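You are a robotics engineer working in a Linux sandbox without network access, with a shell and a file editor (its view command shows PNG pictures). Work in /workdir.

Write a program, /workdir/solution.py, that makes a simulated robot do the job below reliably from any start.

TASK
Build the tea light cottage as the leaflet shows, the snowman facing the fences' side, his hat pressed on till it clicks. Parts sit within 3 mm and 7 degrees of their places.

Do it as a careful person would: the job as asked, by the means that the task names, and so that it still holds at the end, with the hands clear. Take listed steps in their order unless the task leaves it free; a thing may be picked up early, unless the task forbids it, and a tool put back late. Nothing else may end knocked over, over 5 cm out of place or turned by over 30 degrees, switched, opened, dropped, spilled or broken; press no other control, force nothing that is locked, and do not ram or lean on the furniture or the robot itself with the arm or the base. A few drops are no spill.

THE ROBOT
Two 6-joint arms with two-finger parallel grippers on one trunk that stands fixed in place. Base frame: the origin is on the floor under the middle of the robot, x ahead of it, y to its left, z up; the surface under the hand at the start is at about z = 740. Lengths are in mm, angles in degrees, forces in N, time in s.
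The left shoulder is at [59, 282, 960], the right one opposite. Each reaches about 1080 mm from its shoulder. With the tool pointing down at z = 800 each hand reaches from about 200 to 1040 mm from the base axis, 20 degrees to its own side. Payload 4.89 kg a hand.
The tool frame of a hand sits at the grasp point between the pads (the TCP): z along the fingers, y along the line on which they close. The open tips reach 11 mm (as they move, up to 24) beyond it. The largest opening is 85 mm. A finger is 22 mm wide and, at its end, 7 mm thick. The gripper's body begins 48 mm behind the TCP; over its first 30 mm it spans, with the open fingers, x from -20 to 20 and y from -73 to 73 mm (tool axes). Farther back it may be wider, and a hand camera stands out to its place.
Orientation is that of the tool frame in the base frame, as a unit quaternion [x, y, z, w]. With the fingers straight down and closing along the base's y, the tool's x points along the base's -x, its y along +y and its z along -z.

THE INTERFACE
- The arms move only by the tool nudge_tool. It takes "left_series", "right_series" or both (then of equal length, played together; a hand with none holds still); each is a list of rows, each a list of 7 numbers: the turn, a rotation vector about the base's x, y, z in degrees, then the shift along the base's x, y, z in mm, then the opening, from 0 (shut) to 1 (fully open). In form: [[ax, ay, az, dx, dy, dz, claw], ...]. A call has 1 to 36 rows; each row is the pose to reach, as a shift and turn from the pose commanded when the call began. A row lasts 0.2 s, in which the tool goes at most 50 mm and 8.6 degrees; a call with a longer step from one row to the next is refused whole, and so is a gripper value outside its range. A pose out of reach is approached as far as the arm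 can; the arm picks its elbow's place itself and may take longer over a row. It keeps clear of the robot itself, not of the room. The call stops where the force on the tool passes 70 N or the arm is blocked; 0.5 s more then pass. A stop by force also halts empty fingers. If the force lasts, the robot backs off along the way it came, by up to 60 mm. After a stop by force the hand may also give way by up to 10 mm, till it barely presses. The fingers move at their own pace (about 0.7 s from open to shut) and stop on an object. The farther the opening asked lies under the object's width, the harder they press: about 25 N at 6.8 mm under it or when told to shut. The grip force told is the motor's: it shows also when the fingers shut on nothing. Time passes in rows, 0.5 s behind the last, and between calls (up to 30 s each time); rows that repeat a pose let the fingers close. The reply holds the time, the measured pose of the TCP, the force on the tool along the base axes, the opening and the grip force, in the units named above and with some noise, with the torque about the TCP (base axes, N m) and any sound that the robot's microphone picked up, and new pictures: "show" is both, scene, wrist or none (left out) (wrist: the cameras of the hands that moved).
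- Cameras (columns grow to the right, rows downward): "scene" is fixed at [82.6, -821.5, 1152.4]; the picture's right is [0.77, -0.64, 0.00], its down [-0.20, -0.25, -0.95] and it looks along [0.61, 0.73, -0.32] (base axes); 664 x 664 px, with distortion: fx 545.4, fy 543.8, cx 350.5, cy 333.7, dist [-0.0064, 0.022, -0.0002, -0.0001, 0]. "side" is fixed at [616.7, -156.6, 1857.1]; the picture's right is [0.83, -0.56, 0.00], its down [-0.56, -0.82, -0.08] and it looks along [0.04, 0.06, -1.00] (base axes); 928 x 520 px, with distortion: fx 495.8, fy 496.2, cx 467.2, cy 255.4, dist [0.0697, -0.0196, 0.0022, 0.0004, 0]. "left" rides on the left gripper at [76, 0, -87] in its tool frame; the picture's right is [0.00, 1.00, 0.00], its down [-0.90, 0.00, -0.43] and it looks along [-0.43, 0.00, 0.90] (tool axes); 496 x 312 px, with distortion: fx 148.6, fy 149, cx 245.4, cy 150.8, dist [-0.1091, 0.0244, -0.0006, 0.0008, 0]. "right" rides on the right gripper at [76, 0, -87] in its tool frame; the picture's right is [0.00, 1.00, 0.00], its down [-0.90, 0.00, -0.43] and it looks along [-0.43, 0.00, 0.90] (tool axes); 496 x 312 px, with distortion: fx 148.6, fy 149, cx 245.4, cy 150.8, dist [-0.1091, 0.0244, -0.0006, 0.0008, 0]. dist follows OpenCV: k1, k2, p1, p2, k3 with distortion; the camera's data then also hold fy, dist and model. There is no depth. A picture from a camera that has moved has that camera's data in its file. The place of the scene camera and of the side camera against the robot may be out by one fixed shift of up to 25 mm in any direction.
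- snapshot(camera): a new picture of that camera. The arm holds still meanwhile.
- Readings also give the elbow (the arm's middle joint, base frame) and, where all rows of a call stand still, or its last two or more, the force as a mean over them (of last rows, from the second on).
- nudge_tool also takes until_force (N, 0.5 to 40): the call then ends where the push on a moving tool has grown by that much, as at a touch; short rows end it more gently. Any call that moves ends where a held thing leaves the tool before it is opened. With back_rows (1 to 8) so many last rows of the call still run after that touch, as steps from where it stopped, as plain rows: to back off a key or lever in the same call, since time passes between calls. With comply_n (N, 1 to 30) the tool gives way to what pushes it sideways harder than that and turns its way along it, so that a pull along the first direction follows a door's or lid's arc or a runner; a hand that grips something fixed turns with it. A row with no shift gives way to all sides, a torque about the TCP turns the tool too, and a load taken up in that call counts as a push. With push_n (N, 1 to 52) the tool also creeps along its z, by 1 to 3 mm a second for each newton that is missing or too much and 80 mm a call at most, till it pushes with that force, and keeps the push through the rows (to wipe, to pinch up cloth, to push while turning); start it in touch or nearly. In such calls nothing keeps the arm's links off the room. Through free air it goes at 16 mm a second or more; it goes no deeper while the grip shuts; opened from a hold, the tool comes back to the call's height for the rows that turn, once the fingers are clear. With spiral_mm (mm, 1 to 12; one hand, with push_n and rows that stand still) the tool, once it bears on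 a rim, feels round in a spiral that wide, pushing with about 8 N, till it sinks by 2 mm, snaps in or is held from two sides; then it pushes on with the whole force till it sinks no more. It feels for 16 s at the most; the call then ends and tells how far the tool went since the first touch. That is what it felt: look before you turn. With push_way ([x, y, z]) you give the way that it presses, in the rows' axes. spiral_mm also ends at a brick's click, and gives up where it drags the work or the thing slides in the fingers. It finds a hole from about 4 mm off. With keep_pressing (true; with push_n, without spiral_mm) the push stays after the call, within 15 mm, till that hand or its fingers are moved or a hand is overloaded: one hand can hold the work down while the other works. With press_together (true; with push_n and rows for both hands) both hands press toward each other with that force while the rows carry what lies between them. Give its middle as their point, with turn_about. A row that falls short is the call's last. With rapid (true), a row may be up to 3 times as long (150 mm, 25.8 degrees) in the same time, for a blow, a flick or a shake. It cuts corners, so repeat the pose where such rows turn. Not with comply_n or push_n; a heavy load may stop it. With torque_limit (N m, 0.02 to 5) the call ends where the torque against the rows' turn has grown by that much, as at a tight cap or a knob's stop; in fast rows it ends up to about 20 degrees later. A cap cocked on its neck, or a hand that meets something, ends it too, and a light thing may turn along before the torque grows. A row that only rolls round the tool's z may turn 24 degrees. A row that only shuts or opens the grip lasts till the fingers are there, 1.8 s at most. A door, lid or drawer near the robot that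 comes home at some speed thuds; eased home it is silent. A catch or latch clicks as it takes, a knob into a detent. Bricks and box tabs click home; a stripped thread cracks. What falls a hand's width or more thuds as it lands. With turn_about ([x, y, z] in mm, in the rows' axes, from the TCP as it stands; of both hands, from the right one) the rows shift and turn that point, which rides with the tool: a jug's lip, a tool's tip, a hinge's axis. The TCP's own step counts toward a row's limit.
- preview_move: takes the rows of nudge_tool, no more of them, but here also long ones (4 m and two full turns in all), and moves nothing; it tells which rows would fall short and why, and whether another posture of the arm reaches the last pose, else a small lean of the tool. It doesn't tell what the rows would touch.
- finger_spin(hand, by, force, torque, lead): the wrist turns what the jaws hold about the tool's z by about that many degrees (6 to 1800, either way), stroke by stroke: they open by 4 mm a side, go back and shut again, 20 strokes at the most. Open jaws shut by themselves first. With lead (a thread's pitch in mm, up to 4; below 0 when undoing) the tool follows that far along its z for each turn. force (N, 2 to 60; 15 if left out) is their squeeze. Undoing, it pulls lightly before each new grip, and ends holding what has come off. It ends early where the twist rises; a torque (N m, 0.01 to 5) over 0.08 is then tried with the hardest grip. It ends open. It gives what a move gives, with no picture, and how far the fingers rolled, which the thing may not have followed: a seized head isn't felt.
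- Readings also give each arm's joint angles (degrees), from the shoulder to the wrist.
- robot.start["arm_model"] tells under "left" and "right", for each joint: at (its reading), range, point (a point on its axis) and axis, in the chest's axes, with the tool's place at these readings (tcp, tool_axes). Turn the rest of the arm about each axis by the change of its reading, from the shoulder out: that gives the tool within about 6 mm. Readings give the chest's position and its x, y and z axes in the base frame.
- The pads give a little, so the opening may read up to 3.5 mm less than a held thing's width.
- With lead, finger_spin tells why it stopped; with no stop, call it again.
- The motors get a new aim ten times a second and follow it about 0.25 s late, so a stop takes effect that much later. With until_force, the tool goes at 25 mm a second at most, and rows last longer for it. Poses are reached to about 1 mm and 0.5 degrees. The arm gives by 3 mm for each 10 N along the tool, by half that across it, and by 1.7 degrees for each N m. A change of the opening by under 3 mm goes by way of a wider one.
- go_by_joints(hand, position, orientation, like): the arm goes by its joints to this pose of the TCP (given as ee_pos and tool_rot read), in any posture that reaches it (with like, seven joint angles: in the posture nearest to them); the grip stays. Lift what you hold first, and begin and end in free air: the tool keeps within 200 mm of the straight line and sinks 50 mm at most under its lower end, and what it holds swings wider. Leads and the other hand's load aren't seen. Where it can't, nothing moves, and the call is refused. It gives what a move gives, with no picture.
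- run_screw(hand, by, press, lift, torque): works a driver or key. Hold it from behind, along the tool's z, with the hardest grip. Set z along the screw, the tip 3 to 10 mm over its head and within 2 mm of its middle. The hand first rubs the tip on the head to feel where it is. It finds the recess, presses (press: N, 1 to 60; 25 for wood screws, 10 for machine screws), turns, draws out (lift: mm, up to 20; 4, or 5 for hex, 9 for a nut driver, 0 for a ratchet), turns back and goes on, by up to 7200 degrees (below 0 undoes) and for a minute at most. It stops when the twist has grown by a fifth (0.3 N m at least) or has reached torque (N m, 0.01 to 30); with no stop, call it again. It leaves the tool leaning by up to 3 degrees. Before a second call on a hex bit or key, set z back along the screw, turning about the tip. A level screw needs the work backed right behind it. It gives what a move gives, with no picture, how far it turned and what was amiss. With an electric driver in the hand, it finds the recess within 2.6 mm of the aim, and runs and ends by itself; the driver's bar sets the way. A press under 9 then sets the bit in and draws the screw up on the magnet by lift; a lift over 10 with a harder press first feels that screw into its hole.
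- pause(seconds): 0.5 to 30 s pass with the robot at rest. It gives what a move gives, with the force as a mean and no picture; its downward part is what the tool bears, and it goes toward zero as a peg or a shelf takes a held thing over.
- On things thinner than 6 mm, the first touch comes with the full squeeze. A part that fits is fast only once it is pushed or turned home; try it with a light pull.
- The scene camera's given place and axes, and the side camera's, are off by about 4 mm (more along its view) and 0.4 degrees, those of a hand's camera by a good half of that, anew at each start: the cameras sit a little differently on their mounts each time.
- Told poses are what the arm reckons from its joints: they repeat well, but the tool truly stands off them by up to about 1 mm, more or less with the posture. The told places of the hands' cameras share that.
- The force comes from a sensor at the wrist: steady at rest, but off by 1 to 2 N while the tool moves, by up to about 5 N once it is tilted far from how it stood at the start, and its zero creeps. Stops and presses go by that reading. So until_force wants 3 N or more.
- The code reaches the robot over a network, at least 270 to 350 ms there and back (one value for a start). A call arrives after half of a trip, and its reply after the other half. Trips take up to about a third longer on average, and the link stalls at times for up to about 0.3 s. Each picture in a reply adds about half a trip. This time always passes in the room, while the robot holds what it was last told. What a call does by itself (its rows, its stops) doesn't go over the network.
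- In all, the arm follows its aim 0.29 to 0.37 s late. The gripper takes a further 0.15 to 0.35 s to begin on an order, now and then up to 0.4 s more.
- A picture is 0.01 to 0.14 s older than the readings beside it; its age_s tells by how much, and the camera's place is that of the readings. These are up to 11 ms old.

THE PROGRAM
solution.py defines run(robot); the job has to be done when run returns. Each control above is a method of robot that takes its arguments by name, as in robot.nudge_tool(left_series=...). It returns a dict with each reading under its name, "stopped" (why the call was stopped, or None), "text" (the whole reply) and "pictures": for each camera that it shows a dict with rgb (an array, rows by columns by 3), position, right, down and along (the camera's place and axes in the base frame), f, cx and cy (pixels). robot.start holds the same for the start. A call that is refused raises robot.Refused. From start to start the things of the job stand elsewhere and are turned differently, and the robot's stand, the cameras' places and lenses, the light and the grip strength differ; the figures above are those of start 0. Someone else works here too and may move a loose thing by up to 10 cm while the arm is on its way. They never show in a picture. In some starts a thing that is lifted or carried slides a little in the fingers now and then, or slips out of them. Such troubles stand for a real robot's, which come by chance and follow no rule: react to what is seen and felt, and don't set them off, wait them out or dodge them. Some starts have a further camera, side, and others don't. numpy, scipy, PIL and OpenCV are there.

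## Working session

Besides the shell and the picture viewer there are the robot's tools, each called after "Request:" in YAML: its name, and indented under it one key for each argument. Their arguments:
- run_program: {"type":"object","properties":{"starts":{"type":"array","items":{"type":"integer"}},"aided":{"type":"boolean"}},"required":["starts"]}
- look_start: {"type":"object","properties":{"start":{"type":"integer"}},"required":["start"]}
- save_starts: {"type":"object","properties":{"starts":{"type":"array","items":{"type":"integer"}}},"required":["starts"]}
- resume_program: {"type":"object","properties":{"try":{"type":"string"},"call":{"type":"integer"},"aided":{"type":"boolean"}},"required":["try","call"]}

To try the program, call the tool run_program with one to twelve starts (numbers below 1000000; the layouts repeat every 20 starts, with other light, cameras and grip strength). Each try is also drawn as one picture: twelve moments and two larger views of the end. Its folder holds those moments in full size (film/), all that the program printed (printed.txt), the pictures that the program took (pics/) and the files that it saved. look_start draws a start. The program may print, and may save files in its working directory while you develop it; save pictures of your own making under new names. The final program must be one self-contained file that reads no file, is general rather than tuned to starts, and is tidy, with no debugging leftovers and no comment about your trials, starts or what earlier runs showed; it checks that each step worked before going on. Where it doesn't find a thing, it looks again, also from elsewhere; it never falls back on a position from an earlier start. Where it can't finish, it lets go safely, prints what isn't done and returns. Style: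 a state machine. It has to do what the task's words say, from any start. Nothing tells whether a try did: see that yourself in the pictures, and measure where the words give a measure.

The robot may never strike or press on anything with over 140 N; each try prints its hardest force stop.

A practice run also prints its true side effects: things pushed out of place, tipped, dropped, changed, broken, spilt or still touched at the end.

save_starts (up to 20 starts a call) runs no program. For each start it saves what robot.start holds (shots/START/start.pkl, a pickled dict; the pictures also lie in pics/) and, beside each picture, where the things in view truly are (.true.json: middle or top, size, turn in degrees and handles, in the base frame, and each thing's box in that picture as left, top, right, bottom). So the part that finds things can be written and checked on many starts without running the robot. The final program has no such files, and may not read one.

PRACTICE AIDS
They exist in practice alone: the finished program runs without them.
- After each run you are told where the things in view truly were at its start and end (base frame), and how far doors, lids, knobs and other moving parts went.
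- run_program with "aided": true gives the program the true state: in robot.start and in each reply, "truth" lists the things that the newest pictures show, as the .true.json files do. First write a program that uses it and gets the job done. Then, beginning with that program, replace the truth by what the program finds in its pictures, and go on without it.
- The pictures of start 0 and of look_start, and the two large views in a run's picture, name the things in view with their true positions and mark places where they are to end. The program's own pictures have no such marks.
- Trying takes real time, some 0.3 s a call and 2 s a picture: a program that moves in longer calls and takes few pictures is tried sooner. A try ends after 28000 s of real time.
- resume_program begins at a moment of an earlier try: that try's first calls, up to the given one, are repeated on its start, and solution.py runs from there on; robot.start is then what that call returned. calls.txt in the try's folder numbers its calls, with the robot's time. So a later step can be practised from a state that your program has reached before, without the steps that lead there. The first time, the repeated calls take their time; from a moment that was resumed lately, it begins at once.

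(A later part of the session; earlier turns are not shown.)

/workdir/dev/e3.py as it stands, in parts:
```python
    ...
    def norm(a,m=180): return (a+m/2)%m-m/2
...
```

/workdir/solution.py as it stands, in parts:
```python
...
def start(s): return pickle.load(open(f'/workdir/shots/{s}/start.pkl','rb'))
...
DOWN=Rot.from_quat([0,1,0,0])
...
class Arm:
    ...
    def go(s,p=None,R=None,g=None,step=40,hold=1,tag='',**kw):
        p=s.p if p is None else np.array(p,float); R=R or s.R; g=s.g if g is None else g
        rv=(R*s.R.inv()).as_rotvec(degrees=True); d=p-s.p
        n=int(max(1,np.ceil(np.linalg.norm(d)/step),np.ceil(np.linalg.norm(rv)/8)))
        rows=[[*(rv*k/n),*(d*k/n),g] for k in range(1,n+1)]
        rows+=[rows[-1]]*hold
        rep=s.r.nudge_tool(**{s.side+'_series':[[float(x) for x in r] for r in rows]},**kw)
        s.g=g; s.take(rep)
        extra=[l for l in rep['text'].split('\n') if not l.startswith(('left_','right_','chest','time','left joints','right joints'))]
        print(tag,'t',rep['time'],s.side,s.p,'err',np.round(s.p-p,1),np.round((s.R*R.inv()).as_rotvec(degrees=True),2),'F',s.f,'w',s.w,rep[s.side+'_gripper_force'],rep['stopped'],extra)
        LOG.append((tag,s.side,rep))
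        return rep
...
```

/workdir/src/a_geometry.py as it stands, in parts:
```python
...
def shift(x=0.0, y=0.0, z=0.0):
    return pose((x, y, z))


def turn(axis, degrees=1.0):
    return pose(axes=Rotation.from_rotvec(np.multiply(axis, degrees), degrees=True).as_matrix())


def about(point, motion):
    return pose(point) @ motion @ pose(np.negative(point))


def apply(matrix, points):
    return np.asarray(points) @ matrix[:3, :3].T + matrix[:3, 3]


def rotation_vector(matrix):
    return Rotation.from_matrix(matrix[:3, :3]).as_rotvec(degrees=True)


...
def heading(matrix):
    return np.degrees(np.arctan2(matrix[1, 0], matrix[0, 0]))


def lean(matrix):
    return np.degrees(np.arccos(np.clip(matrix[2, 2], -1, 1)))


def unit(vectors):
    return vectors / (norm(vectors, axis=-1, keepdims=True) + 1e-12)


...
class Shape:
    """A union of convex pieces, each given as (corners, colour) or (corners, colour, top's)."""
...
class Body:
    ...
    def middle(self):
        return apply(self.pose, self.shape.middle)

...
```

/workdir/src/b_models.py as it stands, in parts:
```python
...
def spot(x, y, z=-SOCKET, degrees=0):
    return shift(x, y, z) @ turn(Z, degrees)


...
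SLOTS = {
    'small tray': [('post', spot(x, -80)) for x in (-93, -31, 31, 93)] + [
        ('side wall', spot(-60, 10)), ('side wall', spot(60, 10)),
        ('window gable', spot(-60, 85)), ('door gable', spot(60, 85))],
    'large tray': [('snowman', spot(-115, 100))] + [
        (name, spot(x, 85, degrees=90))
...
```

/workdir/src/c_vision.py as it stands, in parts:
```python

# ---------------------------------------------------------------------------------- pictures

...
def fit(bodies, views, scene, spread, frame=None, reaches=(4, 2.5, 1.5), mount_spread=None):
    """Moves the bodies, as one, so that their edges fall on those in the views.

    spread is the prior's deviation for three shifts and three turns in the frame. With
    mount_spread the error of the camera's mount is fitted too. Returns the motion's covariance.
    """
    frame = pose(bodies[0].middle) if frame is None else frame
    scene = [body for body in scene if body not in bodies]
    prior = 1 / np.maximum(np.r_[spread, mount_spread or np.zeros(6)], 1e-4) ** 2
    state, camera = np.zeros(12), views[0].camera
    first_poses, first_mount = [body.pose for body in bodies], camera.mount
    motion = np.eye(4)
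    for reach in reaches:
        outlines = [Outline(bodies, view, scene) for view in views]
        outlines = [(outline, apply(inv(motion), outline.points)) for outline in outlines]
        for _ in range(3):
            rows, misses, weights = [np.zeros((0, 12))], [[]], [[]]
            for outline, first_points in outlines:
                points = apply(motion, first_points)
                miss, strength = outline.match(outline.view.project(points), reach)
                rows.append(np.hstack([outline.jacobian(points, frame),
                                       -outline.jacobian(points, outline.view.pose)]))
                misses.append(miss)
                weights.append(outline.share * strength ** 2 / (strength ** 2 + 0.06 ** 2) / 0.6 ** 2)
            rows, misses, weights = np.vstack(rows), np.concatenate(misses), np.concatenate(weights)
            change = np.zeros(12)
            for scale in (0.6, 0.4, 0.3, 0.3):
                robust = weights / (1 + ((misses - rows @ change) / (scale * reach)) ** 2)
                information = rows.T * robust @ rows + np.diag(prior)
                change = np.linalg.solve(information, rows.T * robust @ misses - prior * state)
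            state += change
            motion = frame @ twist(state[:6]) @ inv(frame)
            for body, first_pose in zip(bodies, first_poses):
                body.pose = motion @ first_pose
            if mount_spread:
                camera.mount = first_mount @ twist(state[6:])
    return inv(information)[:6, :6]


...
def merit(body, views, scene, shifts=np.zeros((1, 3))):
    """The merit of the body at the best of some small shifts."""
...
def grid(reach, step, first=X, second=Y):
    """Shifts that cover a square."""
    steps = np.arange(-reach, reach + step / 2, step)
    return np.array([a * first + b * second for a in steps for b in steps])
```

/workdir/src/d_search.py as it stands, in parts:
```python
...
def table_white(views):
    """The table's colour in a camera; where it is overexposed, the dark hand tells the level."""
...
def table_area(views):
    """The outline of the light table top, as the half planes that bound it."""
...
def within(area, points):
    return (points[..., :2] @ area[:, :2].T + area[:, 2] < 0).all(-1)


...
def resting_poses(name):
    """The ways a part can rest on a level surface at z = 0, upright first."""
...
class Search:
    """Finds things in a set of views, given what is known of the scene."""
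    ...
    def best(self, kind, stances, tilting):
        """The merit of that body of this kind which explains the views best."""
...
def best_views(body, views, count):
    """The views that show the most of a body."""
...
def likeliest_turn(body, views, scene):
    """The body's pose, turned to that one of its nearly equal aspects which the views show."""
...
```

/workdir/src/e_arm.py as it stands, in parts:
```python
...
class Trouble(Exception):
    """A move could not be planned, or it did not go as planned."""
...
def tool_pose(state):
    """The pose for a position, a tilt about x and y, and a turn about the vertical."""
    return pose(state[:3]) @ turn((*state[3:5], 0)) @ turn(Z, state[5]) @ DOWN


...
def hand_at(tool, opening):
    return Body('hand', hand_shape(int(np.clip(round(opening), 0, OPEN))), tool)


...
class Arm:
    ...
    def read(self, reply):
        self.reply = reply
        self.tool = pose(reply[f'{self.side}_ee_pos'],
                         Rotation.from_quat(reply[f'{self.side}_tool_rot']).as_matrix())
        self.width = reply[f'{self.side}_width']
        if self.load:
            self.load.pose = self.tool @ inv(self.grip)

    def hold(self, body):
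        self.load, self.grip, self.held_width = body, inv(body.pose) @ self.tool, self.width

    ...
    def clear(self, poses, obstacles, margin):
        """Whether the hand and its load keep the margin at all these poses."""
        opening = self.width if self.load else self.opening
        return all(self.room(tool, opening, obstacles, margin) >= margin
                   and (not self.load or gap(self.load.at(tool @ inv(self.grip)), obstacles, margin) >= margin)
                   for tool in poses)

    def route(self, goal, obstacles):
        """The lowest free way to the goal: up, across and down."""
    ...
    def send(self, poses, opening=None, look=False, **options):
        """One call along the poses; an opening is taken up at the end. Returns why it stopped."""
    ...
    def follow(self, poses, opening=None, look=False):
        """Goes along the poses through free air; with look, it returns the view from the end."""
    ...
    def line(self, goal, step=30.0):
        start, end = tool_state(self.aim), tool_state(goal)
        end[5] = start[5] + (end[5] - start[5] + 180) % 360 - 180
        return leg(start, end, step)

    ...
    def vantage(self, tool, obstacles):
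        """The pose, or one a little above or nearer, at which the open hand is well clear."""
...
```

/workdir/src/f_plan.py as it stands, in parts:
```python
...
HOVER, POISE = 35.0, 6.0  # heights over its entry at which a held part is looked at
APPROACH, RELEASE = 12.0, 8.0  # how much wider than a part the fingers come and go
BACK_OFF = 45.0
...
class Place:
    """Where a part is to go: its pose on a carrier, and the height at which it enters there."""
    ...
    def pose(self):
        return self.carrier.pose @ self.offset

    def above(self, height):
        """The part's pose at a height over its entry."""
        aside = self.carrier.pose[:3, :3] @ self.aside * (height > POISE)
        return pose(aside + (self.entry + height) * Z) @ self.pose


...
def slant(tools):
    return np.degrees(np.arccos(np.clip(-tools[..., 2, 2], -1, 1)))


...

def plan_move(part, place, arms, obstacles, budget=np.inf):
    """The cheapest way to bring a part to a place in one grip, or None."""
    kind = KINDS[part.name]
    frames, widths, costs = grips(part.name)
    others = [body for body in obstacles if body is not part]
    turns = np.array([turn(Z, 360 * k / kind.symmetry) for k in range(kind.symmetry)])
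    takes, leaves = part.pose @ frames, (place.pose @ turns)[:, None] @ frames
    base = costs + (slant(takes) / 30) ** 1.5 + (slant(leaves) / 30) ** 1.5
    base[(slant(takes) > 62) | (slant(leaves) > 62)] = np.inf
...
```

```bash
cd /workdir; python3 - <<'E'
p='src/c_vision.py'; s=open(p).read()
s=s.replace("""    mount_spread the error of the camera's mount is fitted too. Returns the motion's covariance.
""","""    mount_spread the error of the camera's mount is fitted too. Returns which part of the
    expected edges was found in place.
""")
s=s.replace("""            rows, misses, weights = [np.zeros((0, 12))], [[]], [[]]
""","""            rows, misses, weights, expected = [np.zeros((0, 12))], [[]], [[]], [[]]
""")
s=s.replace("""            rows, misses, weights = np.vstack(rows), np.concatenate(misses), np.concatenate(weights)
""","""                expected.append(outline.share * norm(outline.step, axis=1).clip(0, 0.4) ** 2)
            rows, misses, weights, expected = map(np.concatenate, (rows, misses, weights, expected))
""")
s=s.replace("""                weights.append(outline.share * strength ** 2 / (strength ** 2 + 0.06 ** 2) / 0.6 ** 2)
""","""                weights.append(outline.share * strength ** 2 / (strength ** 2 + 0.06 ** 2) / 0.6 ** 2)
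                strengths.append(strength)
""")
s=s.replace("rows, misses, weights, expected = [np.zeros((0, 12))], [[]], [[]], [[]]","rows, misses, weights, strengths, expected = [np.zeros((0, 12))], [[]], [[]], [[]], [[]]")
s=s.replace("""    return inv(information)[:6, :6]
""","""    met = (np.abs(misses - rows @ change) < 0.8) & (np.concatenate(strengths) > 0.025)
    return expected @ met / (expected.sum() + 1e-6)
""")
open(p,'w').write(s)
p='src/f_plan.py'; s=open(p).read()
s=s.replace("budget=np.inf):","budget=12.0):")
open(p,'w').write(s)
E
cat > src/g_world.py <<'E'


# ------------------------------------------------------------------------------------- world

FOUND, SURE = 0.2, 0.6  # shares of the error that a thing must explain
TRAYS = ('large tray', 'small tray')


def composite(kind, riders):
    """A carrier and the (name, offset) parts that stand in it, as one kind of thing."""
    return replace(kind, shape=Shape(kind.shape.source + [
        (apply(offset, corners), *colours)
        for name, offset in riders for corners, *colours in KINDS[name].shape.source]))


def stances(name, upright):
    """The poses in which a thing can rest, but for its position and heading."""
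    rests = resting_poses(name)
    if not KINDS[name].pinches:
        return shift(z=TABLE_Z) @ rests[:1]
    tops = TABLE_Z + np.array([0, TRAY] if upright else [0, TRAY, PLINTH])
    poses = [shift(z=top) @ rest for top in tops for rest in rests[:1 if upright else None]]
    if name in SOCKETS and (KINDS[name].slotted or not upright):
        poses += [shift(z=top - SOCKET) for top in tops[1:]]
    return np.array(poses)


def levelled(body, stance):
    """The body's pose, put into a stance with the least turn and with no shift of its middle."""
    upward = body.pose[:3, :3] @ stance[2, :3]
    righting = pose(axes=Rotation.align_vectors([Z], [upward])[0].as_matrix())
    result = about(body.middle, righting) @ body.pose
    result[2, 3] = stance[2, 3]
    return result


class World:
    """What is known of the table and of the things on it."""

    def __init__(self):
        self.table = Body('table', TABLE, shift(z=TABLE_Z))
        self.bodies, self.walls, self.area = [self.table], [], None
        self.seats = {}  # for a part that stands in the plinth or a tray: that, and its pose there

    def bound(self, views):
        """Finds the table top; the room's walls are taken to stand at its far and left edges."""
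        self.area = table_area(views)
        points = np.mgrid[200:1150:5, -900:900:5].reshape(2, -1).T
        far, left = points[within(self.area, points)].max(0)
        self.walls = [Body('wall', Shape([(box(x, y, (0, 1500)), 'table')]), pose())
                      for x, y in (((far + 20, far + 300), 1500), (1500, (left - 5, left + 300)))]

    def named(self, name):
        return [body for body in self.bodies if body.name == name]

    def without(self, *bodies):
        return [body for body in self.bodies if body not in bodies]

    def riders(self, carrier):
        return [part for part, (base, _) in self.seats.items() if base is carrier]

    def seat(self, part, carrier, offset):
        self.seats[part] = carrier, offset
        part.pose = carrier.pose @ offset

    def put(self, body, new_pose):
        body.pose = new_pose
        for part in self.riders(body):
            part.pose = new_pose @ self.seats[part][1]

    def forget(self, body):
        self.seats.pop(body, None)
        self.bodies = self.without(body)

    def discover(self, name, search, upright=True):
        """Searches for one more thing of a name, a tray with its parts; returns it or None."""
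        kind = KINDS[name]
        riders = [rider for rider in SLOTS.get(name, ()) if KINDS[rider[0]].slotted]
        found = search.best(composite(kind, riders), stances(name, upright), bool(kind.pinches))
        if found.share < (FOUND / 2 if name == 'leaflet' else FOUND):
            return None
        body = Body(name, kind.shape, found.body.pose)
        for part_name, offset in riders:
            self.seat(Body(part_name, KINDS[part_name].shape, None), body, offset)
        for new in [body, *self.riders(body)]:
            self.bodies.append(new)
            search.add(new)
        return body

    def track(self, carrier, views, reaches=(4, 2.5, 1.5)):
        """Fits a carrier with all that stands in it, after a search if it has been moved."""
        group = [carrier, *self.riders(carrier)]
        rest, stance, before = self.without(*group), stances(carrier.name, True), carrier.pose

        def fits_at(guess):
            self.put(carrier, levelled(carrier.at(guess), stance[0]))
            return fit(group, views, rest, (3, 3, 1, 0.15, 0.15, 2), reaches=reaches) > 0.5

        if fits_at(before):
            return True
        kind = composite(KINDS[carrier.name], [(part.name, self.seats[part][1]) for part in group[1:]])
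        found = Search(views, rest, self.area).best(kind, stance, False)
        if found.share > FOUND and fits_at(found.body.pose):
            return True
        self.put(carrier, before)
        return False

    def settle(self, part, views):
        """Fits a loose part; it rests flat unless the views clearly show it tilted."""
        rest = self.without(part)
        free = merit(part, views, rest, grid(10, 1)).body
        free.pose = likeliest_turn(free, views, rest)
        fit([free], views, rest, (4, 4, 4, 8, 8, 8), reaches=(5, 3, 2, 1.5))
        corners = part.shape.corners
        flat = part.at(min((levelled(free, stance) for stance in stances(part.name, False)),
                           key=lambda trial: norm(apply(trial, corners) - free.corners)))
        fit([flat], views, rest, (3, 3, 0.5, 0, 0, 6), reaches=(3, 2, 1.5))
        tilted, resting = merit(free, views, rest), merit(flat, views, rest)
        return tilted if tilted.share > resting.share + 0.04 else resting

    def locate(self, part, views):
        """Updates a part's pose from close views, also if it was moved. False if it isn't there."""
        if part in self.seats:
            self.track(self.seats[part][0], views)
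        found = self.settle(part, views)
        if found.share < SURE:
            x, y, _ = part.middle
            near = np.vstack([self.area, [(a, b, -a * x - b * y - 140) for a, b, _ in (X, -X, Y, -Y)]])
            other = Search(views, self.without(part), near).best(KINDS[part.name], stances(part.name, False), True)
            before, part.pose = part.pose, other.body.pose
            other, part.pose = self.settle(part, views), before
            found = other if other.share > found.share + 0.05 else found
        if norm(found.body.middle - part.middle) > 5:
            self.seats.pop(part, None)
        part.pose = found.body.pose
        return found.share > FOUND

    def stopovers(self, part):
        """Places where a part can be set down to be gripped anew: free slots, then the table."""
        rest = self.without(part, self.table)
        for tray in sum(map(self.named, TRAYS), []):
            for name, slot in SLOTS[tray.name]:
                vacant = gap(part.at(tray.pose @ slot), [body for body in rest if body is not tray]) > 3
                if SOCKETS[name] == SOCKETS.get(part.name) and vacant:
                    yield Place(tray, slot, SOCKET)
        points = np.array([(x, y, TABLE_Z + 10) for x in range(400, 760, 20) for y in range(-400, 300, 20)])
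        room = np.min([body.shape.distance(apply(inv(body.pose), points)) for body in rest], axis=0)
        x, y, _ = points[np.argmax(room.clip(0, 130) - norm(points - (520, 0, 0), axis=1) / 10)]
        for lying in resting_poses(part.name)[int(part.name in SOCKETS):]:
            for degrees in range(0, 360, 45):
                yield Place(self.table, spot(x, y, 0, degrees) @ lying, 0)
E
cat > src/h_build.py <<'E'


# ----------------------------------------------------------------------------- state machine

# Places over the table for the hand cameras: x, y and how far the tool leans forward.
SURVEY = {'right': ((400, -450, 0), (580, -450, 0), (700, -450, 18), (700, -200, 18), (580, -150, 0), (400, -150, 0)),
          'left': ((400, 290, 0), (580, 290, 0), (700, 200, 18), (400, 80, 0))}
ATTEMPTS = 6  # for each step
RESTS_ON = {'hat': 'snowman', 'chimney': 'roof'}


class State(Enum):
    SURVEY = auto()
    CHOOSE = auto()
    SEARCH = auto()
    LOOK = auto()
    PICK = auto()
    CARRY = auto()
    ALIGN = auto()
    SEAT = auto()
    PRESS = auto()
    CHECK = auto()
    FINISH = auto()


def lookout(x, y, tilt=0, yaw=0, height=290):
    """The tool's pose that puts its camera over a point of the table."""
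    return shift(x, y, TABLE_Z + height) @ turn(Z, yaw) @ turn(Y, -tilt) @ DOWN @ pose(np.negative(CAMERA_AT))


def misplacement(part, place):
    """How far a part is from a place, in mm and degrees, with its symmetry allowed for."""
    error, symmetry = inv(place) @ part.pose, KINDS[part.name].symmetry
    twisted = (heading(error) * symmetry + 180) % 360 - 180
    return (norm(apply(error, part.shape.middle) - part.shape.middle),
            np.hypot(lean(error), twisted / symmetry * (symmetry < 24)))


class Builder:
    """Takes each part of the leaflet's steps from where it lies to its place."""

    def __init__(self, robot):
        self.arms = [Arm(robot, 'right'), Arm(robot, 'left')]
        self.arm, self.world = self.arms[0], World()
        self.built = []
        self.move = self.last_seen = None
        self.attempts = self.misses = 0

    def run(self):
        state = State.SURVEY
        while state is not State.FINISH:
            try:
                state = getattr(self, state.name.lower())()
            except Trouble as trouble:
                state = self.recover(trouble)
        self.finish()

    # Helpers

    @property
    def plinth(self):
        return self.world.named('plinth')[0]

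    def obstacles(self, arm):
        hands = [hand_at(other.tool, other.width) for other in self.arms if other is not arm]
        return self.world.bodies + self.world.walls + hands

    def use(self, arm):
        """Makes this the working arm, with the other one out of its way."""
        for other in self.arms:
            if other is not arm and norm(other.aim - other.parking) > 5:
                self.arm = other
                other.follow(other.route(other.parking, self.obstacles(other)))
        self.arm = arm

    def views_from(self, arm, poses):
        """Views from those of the poses that the arm can get to, or from near them."""
        self.use(arm)
        views = []
        for wanted in poses:
            goal = arm.vantage(wanted, self.obstacles(arm))
            if goal is not None:
                views.append(arm.follow(arm.route(goal, self.obstacles(arm)), OPEN, look=True))
        return views

    def views_round(self, point, reach):
        """Views of the table round a point, by the arm on that side."""
        arm = min(self.arms, key=lambda arm: norm(arm.shoulder - point))
        outward = np.degrees(np.arctan2(*(point - arm.shoulder)[1::-1]))
        return self.views_from(arm, [
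            lookout(*apply(pose(point) @ turn(Z, outward + yaw), -reach * X)[:2], 0, outward + yaw, 240)
            for yaw in (-100, 0, 100)])

    def calibrate(self, arm, views):
        """Fits the mount of an arm's camera on the plinth, seen from several sides."""
        x, y, _ = self.plinth.pose[:3, 3]
        views = views + self.views_from(arm, [tool_pose((x, y, TABLE_Z + 145, 0, 0, yaw)) for yaw in (-115, 0, 115)])
        fit([self.plinth], views, self.world.bodies, (10, 10, 0, 0, 0, 5), reaches=(6, 4, 2.5, 1.5, 1.5),
            mount_spread=(3, 3, 8, 0.5, 0.5, 0.5))

    def next_place(self):
        name, offset = STEPS[len(self.built)]
        outward = unit((offset[:3, 3] - STEPS[0][1][:3, 3]) * (1, 1, 0))
        return Place(self.plinth, offset, KINDS[name].entry, True, 12 * outward)

    def plan(self, parts, arms):
        """The best move for any of the parts: to the step's place, or else to a stopover."""
        place, obstacles = self.next_place(), self.world.bodies + self.world.walls
        moves = [plan_move(part, place, arms, obstacles) for part in parts]
        if any(moves):
            return min(filter(None, moves), key=lambda move: move.cost)
        for part in parts:
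            for stopover in self.world.stopovers(part):
                move = plan_move(part, stopover, arms, obstacles)
                rest = self.world.without(part) + self.world.walls
                if move and plan_move(part.at(move.place.pose), place, self.arms, rest):
                    return move
        return None

    def sight_load(self, view):
        """Fits the held part, which may have slid between the pads."""
        arm, part = self.arm, self.arm.load
        rest, expected = self.world.without(part), part.pose
        slid = merit(part, [view], rest, grid(10, 1, *arm.tool[:3, [0, 2]].T)).body
        fit([slid], [view], rest, (3, 0.4, 3, 0.5, 6, 2), arm.tool, (5, 3, 2, 1.5))
        fit([part], [view], rest, (0.7, 0.4, 0.5, 0.5, 1, 2), arm.tool, (3, 2, 1.5))
        if merit(slid, [view], rest).share > merit(part, [view], rest).share + 0.03:
            part.pose = slid.pose
        arm.grip = inv(part.pose) @ arm.tool
        return norm(part.corners - part.at(expected).corners, axis=1).max()

    def sight_place(self, view):
        """Fits what the held part goes onto. Returns the place's pose."""
        place, name = self.move.place, self.move.part.name
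        if place.carrier is not self.world.table and not self.world.track(place.carrier, [view]):
            raise Trouble(f'the {place.carrier.name} is not to be seen')
        if place.final and name in RESTS_ON:
            base = self.world.named(RESTS_ON[name])[0]
            seen = base.at(base.pose)
            fit([seen], [view], self.world.without(base), (0.7, 0.7, 0.3, 0.5, 0.5, 1), reaches=(2.5, 1.5))
            return pose(apply(seen.pose @ inv(base.pose), place.pose[:3, 3]), place.pose[:3, :3])
        return place.pose

    def height(self):
        """How far the held part is over its place."""
        return self.arm.load.pose[2, 3] - self.goal[2, 3]

    def lower(self, force):
        """Lowers the held part into its place, slowly where it may meet something, till it bears."""
        entry, heights = self.move.place.entry, [self.height()] * 2
        while heights[-1] > -2.5:
            heights.append(heights[-1] - (4.5 if 9 < heights[-1] < entry - 5 else 1.5))
        poses = [shift(z=height) @ self.goal @ self.arm.grip for height in heights]
        while poses and not self.arm.send(poses[:36], until_force=force):
            poses = poses[36:]

    def let_go(self):
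        """Opens the fingers a little and draws the hand back."""
        arm = self.arm
        arm.load = None
        arm.follow([], arm.held_width + RELEASE)
        arm.follow(arm.line(arm.aim @ shift(z=-BACK_OFF), 12))

    # States

    def survey(self):
        """Looks over the table, calibrates both cameras and finds all the things."""
        world, seen = self.world, {}
        for arm in self.arms:
            seen[arm] = self.views_from(arm, [lookout(*point) for point in SURVEY[arm.side]])
            arm.camera.white = table_white(seen[arm])
        views = sum(seen.values(), [])
        world.bound(views)
        search = Search(views, world.bodies, world.area)
        for name in (*TRAYS, 'plinth', 'roof', 'leaflet'):
            any(world.discover(name, search) for _ in range(3))
        if not world.named('plinth'):
            raise Trouble('the plinth is not to be seen')
        for arm in reversed(self.arms):
            self.calibrate(arm, seen[arm])
        for tray in sum(map(world.named, TRAYS), []):
            world.track(tray, best_views(tray, views, 4))
        search = Search(views, world.bodies, world.area)
        for name in ('chimney', 'hat', 'tea light', 'snowman'):
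            world.discover(name, search)
        return State.CHOOSE

    def choose(self):
        """Chooses the part, the arm and the grip for the next step."""
        if len(self.built) == len(STEPS):
            return State.FINISH
        parts = [part for part in self.world.named(STEPS[len(self.built)][0]) if part not in self.built]
        if not parts:
            return State.SEARCH
        self.move = self.plan(parts, self.arms)
        if not self.move:
            self.last_seen = parts[0].middle
            self.world.forget(parts[0])
            raise Trouble(f'there is no way to grip the {parts[0].name}')
        return State.LOOK

    def search(self):
        """Looks for the next part: where it was last seen, then all over the table."""
        name, world = STEPS[len(self.built)][0], self.world
        points = [np.array([x, y, TABLE_Z]) for y in (-100, -400, 200) for x in (480, 760)]
        for point in ([] if self.last_seen is None else [self.last_seen]) + points:
            views = self.views_round(point, 70)
            if views and world.discover(name, Search(views, world.bodies, world.area), upright=False):
                return State.CHOOSE
        raise Trouble(f'the {name} is not to be seen')

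    def look(self):
        """Measures the part from close by and settles the grip."""
        part, arm = self.move.part, self.move.arm
        expected, over = part.middle, part.pose @ self.move.grip @ shift(z=-75)
        side = over[:3, 1] * (1, 1, 0) * np.sign(over[:3, 1] @ (arm.shoulder - expected))
        views = self.views_from(arm, [pose(70 * side + 10 * Z) @ over, over])
        if not views or not self.world.locate(part, views):
            self.last_seen = expected
            self.world.forget(part)
            raise Trouble(f'the {part.name} is not where it was')
        self.move = self.plan([part], [arm])
        if norm(part.middle - expected) > 25 or not self.move:
            self.attempts += 1
            return State.CHOOSE if self.attempts < ATTEMPTS else State.FINISH
        return State.PICK

    def pick(self):
        """Grips the part and lifts it clear."""
        move, arm, part = self.move, self.arm, self.move.part
        tool, rest = part.pose @ move.grip, self.world.without(part)
        arm.follow([], move.width + APPROACH)
        arm.follow(arm.route(tool @ shift(z=-BACK_OFF), self.obstacles(arm)))
        if arm.send(arm.line(tool, 4) + [tool], until_force=6) and norm((arm.tool - tool)[:3, 3]) > 2:
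            raise Trouble(f'the fingers met something over the {part.name}')
        arm.follow([], 0)
        if not -4 < arm.width - move.width < 2.5:
            arm.follow([], move.width + APPROACH)
            raise Trouble(f'the fingers closed to {arm.width} mm, not on the {part.name}')
        self.world.seats.pop(part, None)
        part.pose = pose(arm.tool[:3, 3] - tool[:3, 3]) @ part.pose
        arm.hold(part)
        lift = next((rise for rise in (25, 45, 65) if gap(part.at(shift(z=rise) @ part.pose), rest) > 4), 90)
        arm.follow(arm.line(shift(z=lift) @ arm.aim, 7))
        self.misses = 0
        return State.CARRY

    def carry(self):
        """Brings the part over its place."""
        arm, place = self.arm, self.move.place
        view = arm.follow(arm.route(place.above(HOVER) @ arm.grip, self.obstacles(arm)), look=True)
        expected = place.pose
        self.sight_load(view)
        self.goal = self.sight_place(view)
        return State.ALIGN if norm((self.goal - expected)[:3, 3]) < 8 else State.CARRY

    def align(self):
        """Holds the part just over its entry and measures both once more."""
        arm, poise = self.arm, shift(z=self.move.place.entry + POISE)
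        view = arm.follow(arm.line(poise @ self.goal @ arm.grip, 8), look=True)
        self.sight_load(view)
        self.goal = self.sight_place(view)
        arm.follow(arm.line(poise @ self.goal @ arm.grip, 2))
        return State.SEAT

    def seat(self):
        """Lowers the part into its place; where it catches, it is aligned anew or felt in."""
        arm, entry = self.arm, self.move.place.entry
        self.lower(7)
        if self.height() > max(entry - 3, 2) and self.misses:
            arm.send([arm.aim] * 2, push_n=8, spiral_mm=2 + self.misses, push_way=[0, 0, -1])
            self.goal = pose((arm.load.pose - self.goal)[:3, 3] * (1, 1, 0)) @ self.goal
            self.lower(7)
        if 1.5 < self.height() < entry - 3:
            self.lower(16)
        if self.move.part.name == 'hat' and self.move.place.final and self.height() < entry - 2:
            return State.PRESS
        if self.height() < 2:
            return State.CHECK
        self.misses += 1
        if self.misses > 3:
            raise Trouble(f'the {arm.load.name} does not go into its place')
        arm.follow(arm.line(shift(z=entry + POISE - self.height()) @ arm.aim, 5))
        return State.ALIGN

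    def press(self):
        """Presses the hat on till it clicks."""
        arm = self.arm
        for force in (15, 25, 38):
            if 'click' in arm.reply['text']:
                break
            arm.send(arm.line(shift(z=-14) @ arm.aim, 1), until_force=force)
        return State.CHECK

    def check(self):
        """Lets go of the part and sees whether it stands in its place."""
        part, place, world = self.move.part, self.move.place, self.world
        self.let_go()
        views = self.views_from(self.arm, [self.arm.aim @ shift(z=-30)])
        if place.carrier is not world.table:
            world.track(place.carrier, views)
        part.pose = place.pose
        fit([part], views, world.bodies, (1.5, 1.5, 1.5, 2, 2, 4))
        distance, angle = misplacement(part, place.pose)
        if distance > 2.5 or angle > 6 or merit(part, views, world.bodies).share < FOUND:
            raise Trouble(f'the {part.name} is not in its place')
        if place.carrier is not world.table:
            world.seat(part, place.carrier, place.offset)
        if place.final:
            self.built.append(part)
            self.attempts, self.last_seen = 0, None
        return State.CHOOSE

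    def recover(self, trouble):
        """Gets the hand clear after some trouble, and says how to go on."""
        print(f'Step {len(self.built) + 1}: {trouble}.')
        arm = self.arm
        self.attempts += 1
        if isinstance(trouble, Dropped):
            self.last_seen = arm.load.middle
            self.world.forget(arm.load)
            arm.load = None
        if not arm.clear([arm.aim], [body for body in self.obstacles(arm) if body is not arm.load], 14):
            arm.send(arm.line(shift(z=BACK_OFF) @ arm.aim, 8))
        if self.attempts >= ATTEMPTS:
            return State.FINISH
        if not self.world.named('plinth'):
            return State.SURVEY
        return State.CARRY if arm.load else State.CHOOSE

    def finish(self):
        """Clears the hands away and reports."""
        self.use(None)
        missing = [name for name, _ in STEPS[len(self.built):]]
        print(f'Not done: {", ".join(missing)}.' if missing else 'The cottage is built.')


def run(robot):
    Builder(robot).run()
E
cat > dev/z_dev.py <<'E'


# ======== DEV ONLY ========
import pickle, time, traceback, os
np.set_printoptions(precision=1, suppress=True, linewidth=200)
LOG = []; OUT = open('dev.txt', 'w'); TRUTH = []
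def say(*a): print(*a, file=OUT, flush=True)
class Spy:
    def __init__(s, robot): s.r = robot; s.start = robot.start; s.Refused = robot.Refused; s.n = 0
    def nudge_tool(s, **kw):
        rep = s.r.nudge_tool(**kw); s.n += 1; side = 'left' if 'left_series' in kw else 'right'
        if rep.get('truth'): TRUTH[:] = rep['truth']
        rec = {k: v for k, v in rep.items() if k != 'pictures'}
        rec['pictures'] = {n: dict(p, rgb=cv2.imencode('.png', np.asarray(p['rgb']))[1]) for n, p in (rep.get('pictures') or {}).items()}
        LOG.append(('call', s.n, kw, rec))
        extra = [l for l in rep['text'].split('\n') if l.strip() and not l.startswith(('left_', 'right_', 'chest', 'time', 'left joints', 'right joints'))]
        opts = {k: v for k, v in kw.items() if 'series' not in k and k != 'show'}
        if opts or rep['stopped'] or extra:
            say(f"    c{s.n} {opts} z{rep[side+'_ee_pos'][2]} F{rep[side+'_contact_force']} w{rep[side+'_width']}", (rep['stopped'] or '')[:110].replace('the force on the tool changed by as much as was asked; the commanded pose now','F-STOP')[:75], ' | '.join(extra)[:200])
        return rep
def terr(b):
    c = [t for t in TRUTH if b.name.split()[-1] in t['name'] and (b.name in t['name'] or 'gable' not in b.name)]
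    if not c: return ''
    t = min(c, key=lambda t: norm(b.middle - t['centre'])); per = 360 / max(KINDS[b.name].symmetry, KINDS[b.name].lookalikes)
    return f"[err {b.middle - t['centre']} yaw {(heading(b.pose) - t['yaw'] + per / 2) % per - per / 2:.0f} tilt {lean(b.pose):.0f}/{t['tilt']}]"
def snapshot_state(B):
    w = B.world; idx = {b: i for i, b in enumerate(w.bodies)}
    return dict(bodies=[(b.name, b.pose.copy()) for b in w.bodies], seats={idx[p]: (idx[c], o) for p, (c, o) in w.seats.items() if p in idx}, built=[idx.get(p) for p in B.built],
                cams={a.side: (a.camera.mount, a.camera.white) for a in B.arms}, area=w.area, part=idx.get(B.move.part) if B.move else None,
                grip=B.arm.grip if B.arm else None, side=B.arm.side if B.arm else None, goal=getattr(B, 'goal', None), offset=B.move.place.offset if B.move else None)
def wrap(cls, name, post):
    f = getattr(cls, name)
    def g(s, *a, **k):
        t = time.process_time(); r = f(s, *a, **k); post(s, r, time.process_time() - t, *a); return r
    setattr(cls, name, g)
def post_state(name):
    def post(B, r, dt, *a):
        n = B.arms[0].robot.n; LOG.append(('state', n, name, snapshot_state(B))); m = B.move; x = ''
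        if name == 'survey': x = '\n'.join(f'   {b.name} {b.pose[:3,3]} {heading(b.pose):.0f} l{lean(b.pose):.0f} {terr(b)}' for b in B.world.bodies[1:] if b not in B.world.seats) + '\n' + str([np.r_[a.camera.mount[:3, 3], rotation_vector(a.camera.mount)] for a in B.arms])
        if name == 'choose' and m and r is State.LOOK: x = f'=== {len(B.built)} {m.part.name} {m.arm.side} cost {m.cost:.1f} final {m.place.final}'
        if name == 'look' and m: x = f'{m.part.pose[:3,3]} l{lean(m.part.pose):.0f} {terr(m.part)} slant {slant(m.part.pose @ m.grip):.0f} w{m.width}'
        if name == 'pick': x = f'w {B.arm.width}'
        if name in ('seat', 'press') and B.arm.load: x = f'height {B.height():.1f} side {(inv(B.goal) @ B.arm.load.pose)[:2,3]}'
        if name == 'recover': x = str(a[0])
        if name not in ('carry', 'align') or r.name not in ('ALIGN', 'SEAT'): say(f'c{n} {name}->{r.name} {dt:.0f}s', x)
    return post
for _n in [s.name.lower() for s in State if s is not State.FINISH] + ['recover']: wrap(Builder, _n, post_state(_n))
_sl = Builder.sight_load
def sight_load(B, view):
    p = B.arm.load; before = p.pose; r = _sl(B, view); T = B.arm.tool
    d = T[:3, :3].T @ (p.pose - before)[:3, 3]; rv = T[:3, :3].T @ rotation_vector(p.pose @ inv(before))
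    say(f'    load foot{d} rot{rv} sh{merit(p, [view], B.world.bodies).share:.2f} {terr(p)}'); return r
Builder.sight_load = sight_load
_tr = World.track
def track(W, c, views, *a, **k):
    before = c.pose; r = _tr(W, c, views, *a, **k)
    say(f'    track {c.name} {r} d{(c.pose - before)[:3,3]} {heading(c.pose @ inv(before)):.1f} q{LASTFIT[0]:.2f}'); return r
World.track = track
LASTFIT = [0]; _fit = fit
def fit(*a, **k):
    LASTFIT[0] = _fit(*a, **k); return LASTFIT[0]
wrap(World, 'settle', lambda W, r, dt, *a: say(f'    settle {r.body.name} sh{r.share:.2f} {r.body.pose[:3,3]} {heading(r.body.pose):.0f} l{lean(r.body.pose):.0f}'))
wrap(Search, 'best', lambda S, r, dt, *a: say(f'    best {r.body.name} sh{r.share:.2f} g{r.gain:.0f} {r.body.pose[:3,3]} l{lean(r.body.pose):.0f} {dt:.0f}s'))
_mp = misplacement
def misplacement(part, place):
    r = _mp(part, place); e = inv(place) @ part.pose
    say(f'    placed {part.name} d{r[0]:.1f} a{r[1]:.1f} {e[:3,3]} {rotation_vector(e)} q{LASTFIT[0]:.2f}'); return r
def run(robot):
    t0 = time.time(); LOG.append(('start', 0, None, {k: v for k, v in robot.start.items() if k != 'pictures'}))
    try: Builder(Spy(robot)).run()
    except Exception: say(traceback.format_exc()); print(traceback.format_exc()[-600:])
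    finally: say(f'real {time.time() - t0:.0f}s cpu {time.process_time():.0f}s'); pickle.dump(LOG, open('log.pkl', 'wb'))
E
cat > mk.sh <<'E'
#!/bin/bash
cd /workdir
if [ "$1" = final ]; then cat src/*.py > solution.py; else cat src/*.py dev/z_dev.py > solution.py; fi
python3 -c "import ast;ast.parse(open('/workdir/solution.py').read())" && wc -l solution.py
E
chmod +x mk.sh; ./mk.sh
```

```text
1799 solution.py
```

Request:
run_program:
  starts: [0,4]
  aided: true

```text
start 0: the program ran to its end; ended at 356 s after 88 calls; force stops 0; side effects: cottage light is still touched; picture: runs/008_start0/film.png
truly, at the start (base frame, mm): cottage plinth middle [609.0, 10.0, 752.0], turned -9.0 degrees; battery tea light middle [761.0, -173.0, 757.0], turned -177.0 degrees; grooved corner post middle [595.0, 367.0, 789.0], turned -95.0 degrees; grooved corner post middle [589.0, 305.0, 789.0], turned -95.0 degrees; grooved corner post middle [583.0, 244.0, 789.0], turned -95.0 degrees; grooved corner post middle [578.0, 182.0, 789.0], turned -95.0 degrees; door gable middle [745.0, 199.0, 807.0], turned -95.0 degrees; window gable middle [756.0, 319.0, 807.0], turned -95.0 degrees; cottage side wall middle [670.0, 206.0, 785.0], turned -95.0 degrees; standing fir middle [826.0, -250.0, 796.0], turned -90.0 degrees; picket fence middle [706.0, -250.0, 768.0], turned -90.0 degrees; cottage side wall middle [682.0, 326.0, 785.0], turned -95.0 degrees; standing fir middle [766.0, -250.0, 796.0], turned -90.0 degrees; picket fence middle [651.0, -250.0, 768.0], turned -90.0 degrees; gingham roof middle [753.0, -458.0, 791.0], turned -89.0 degrees; red chimney middle [527.0, -423.0, 754.0], turned 86.0 degrees
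truly, at the end (base frame, mm): cottage plinth middle [608.0, 2.0, 752.0], turned -9.0 degrees; battery tea light middle [431.0, -402.0, 1029.0], turned 81.0 degrees; grooved corner post middle [595.0, 367.0, 789.0], turned -95.0 degrees; grooved corner post middle [589.0, 305.0, 789.0], turned -95.0 degrees; grooved corner post middle [583.0, 244.0, 789.0], turned -95.0 degrees; grooved corner post middle [578.0, 182.0, 789.0], turned -95.0 degrees; door gable middle [745.0, 199.0, 807.0], turned -95.0 degrees; window gable middle [756.0, 319.0, 807.0], turned -95.0 degrees; cottage side wall middle [670.0, 206.0, 785.0], turned -95.0 degrees; standing fir middle [826.0, -250.0, 796.0], turned -90.0 degrees; picket fence middle [706.0, -250.0, 768.0], turned -90.0 degrees; cottage side wall middle [682.0, 326.0, 785.0], turned -95.0 degrees; standing fir middle [766.0, -250.0, 796.0], turned -90.0 degrees; picket fence middle [651.0, -250.0, 768.0], turned -90.0 degrees; gingham roof middle [753.0, -458.0, 791.0], turned -89.0 degrees; red chimney middle [527.0, -423.0, 754.0], turned 86.0 degrees
Step 1: the tea light does not go into its place.
Step 1: the tea light does not go into its place.
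Step 1: the tea light does not go into its place.
Step 1: the tea light does not go into its place.
Step 1: the tea light does not go into its place.
Step 1: the tea light does not go into its place.
Not done: tea light, post, post, post, post, window gable, door gable, side wall, side wall, snowman, hat, roof, chimney, fir, fir, fence, fence.

start 4: the program ran to its end; ended at 392 s after 88 calls; force stops 0; side effects: cottage light is still touched; picture: runs/008_start4/film.png
truly, at the start (base frame, mm): cottage plinth middle [665.0, -32.0, 752.0], turned -88.0 degrees; battery tea light middle [499.0, -84.0, 757.0], turned -2.0 degrees; grooved corner post middle [516.0, 346.0, 789.0], turned -84.0 degrees; grooved corner post middle [523.0, 284.0, 789.0], turned -84.0 degrees; grooved corner post middle [529.0, 223.0, 789.0], turned -84.0 degrees; grooved corner post middle [536.0, 161.0, 789.0], turned -84.0 degrees; door gable middle [696.0, 211.0, 807.0], turned -84.0 degrees; window gable middle [684.0, 330.0, 807.0], turned -84.0 degrees; cottage side wall middle [622.0, 203.0, 785.0], turned -84.0 degrees; standing fir middle [717.0, -254.0, 796.0], turned -91.0 degrees; picket fence middle [597.0, -252.0, 768.0], turned -91.0 degrees; cottage side wall middle [609.0, 322.0, 785.0], turned -84.0 degrees; standing fir middle [657.0, -253.0, 796.0], turned -91.0 degrees; picket fence middle [542.0, -251.0, 768.0], turned -91.0 degrees; gingham roof middle [633.0, -487.0, 791.0], turned -136.0 degrees; red chimney middle [397.0, -221.0, 754.0], turned 43.0 degrees
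truly, at the end (base frame, mm): cottage plinth middle [665.0, -32.0, 752.0], turned -88.0 degrees; battery tea light middle [430.0, -401.0, 1033.0], turned -125.0 degrees; grooved corner post middle [516.0, 346.0, 789.0], turned -84.0 degrees; grooved corner post middle [523.0, 284.0, 789.0], turned -84.0 degrees; grooved corner post middle [529.0, 223.0, 789.0], turned -84.0 degrees; grooved corner post middle [536.0, 161.0, 789.0], turned -84.0 degrees; door gable middle [696.0, 211.0, 807.0], turned -84.0 degrees; window gable middle [684.0, 330.0, 807.0], turned -84.0 degrees; cottage side wall middle [622.0, 203.0, 785.0], turned -84.0 degrees; standing fir middle [717.0, -254.0, 796.0], turned -91.0 degrees; picket fence middle [597.0, -252.0, 768.0], turned -91.0 degrees; cottage side wall middle [609.0, 322.0, 785.0], turned -84.0 degrees; standing fir middle [657.0, -253.0, 796.0], turned -91.0 degrees; picket fence middle [542.0, -251.0, 768.0], turned -91.0 degrees; gingham roof middle [633.0, -487.0, 791.0], turned -136.0 degrees; red chimney middle [397.0, -221.0, 754.0], turned 43.0 degrees
Step 1: the tea light does not go into its place.
Step 1: the tea light does not go into its place.
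Step 1: the tea light does not go into its place.
Step 1: the tea light does not go into its place.
Step 1: the tea light does not go into its place.
Step 1: the tea light does not go into its place.
Not done: tea light, post, post, post, post, window gable, door gable, side wall, side wall, snowman, hat, roof, chimney, fir, fir, fence, fence.
```

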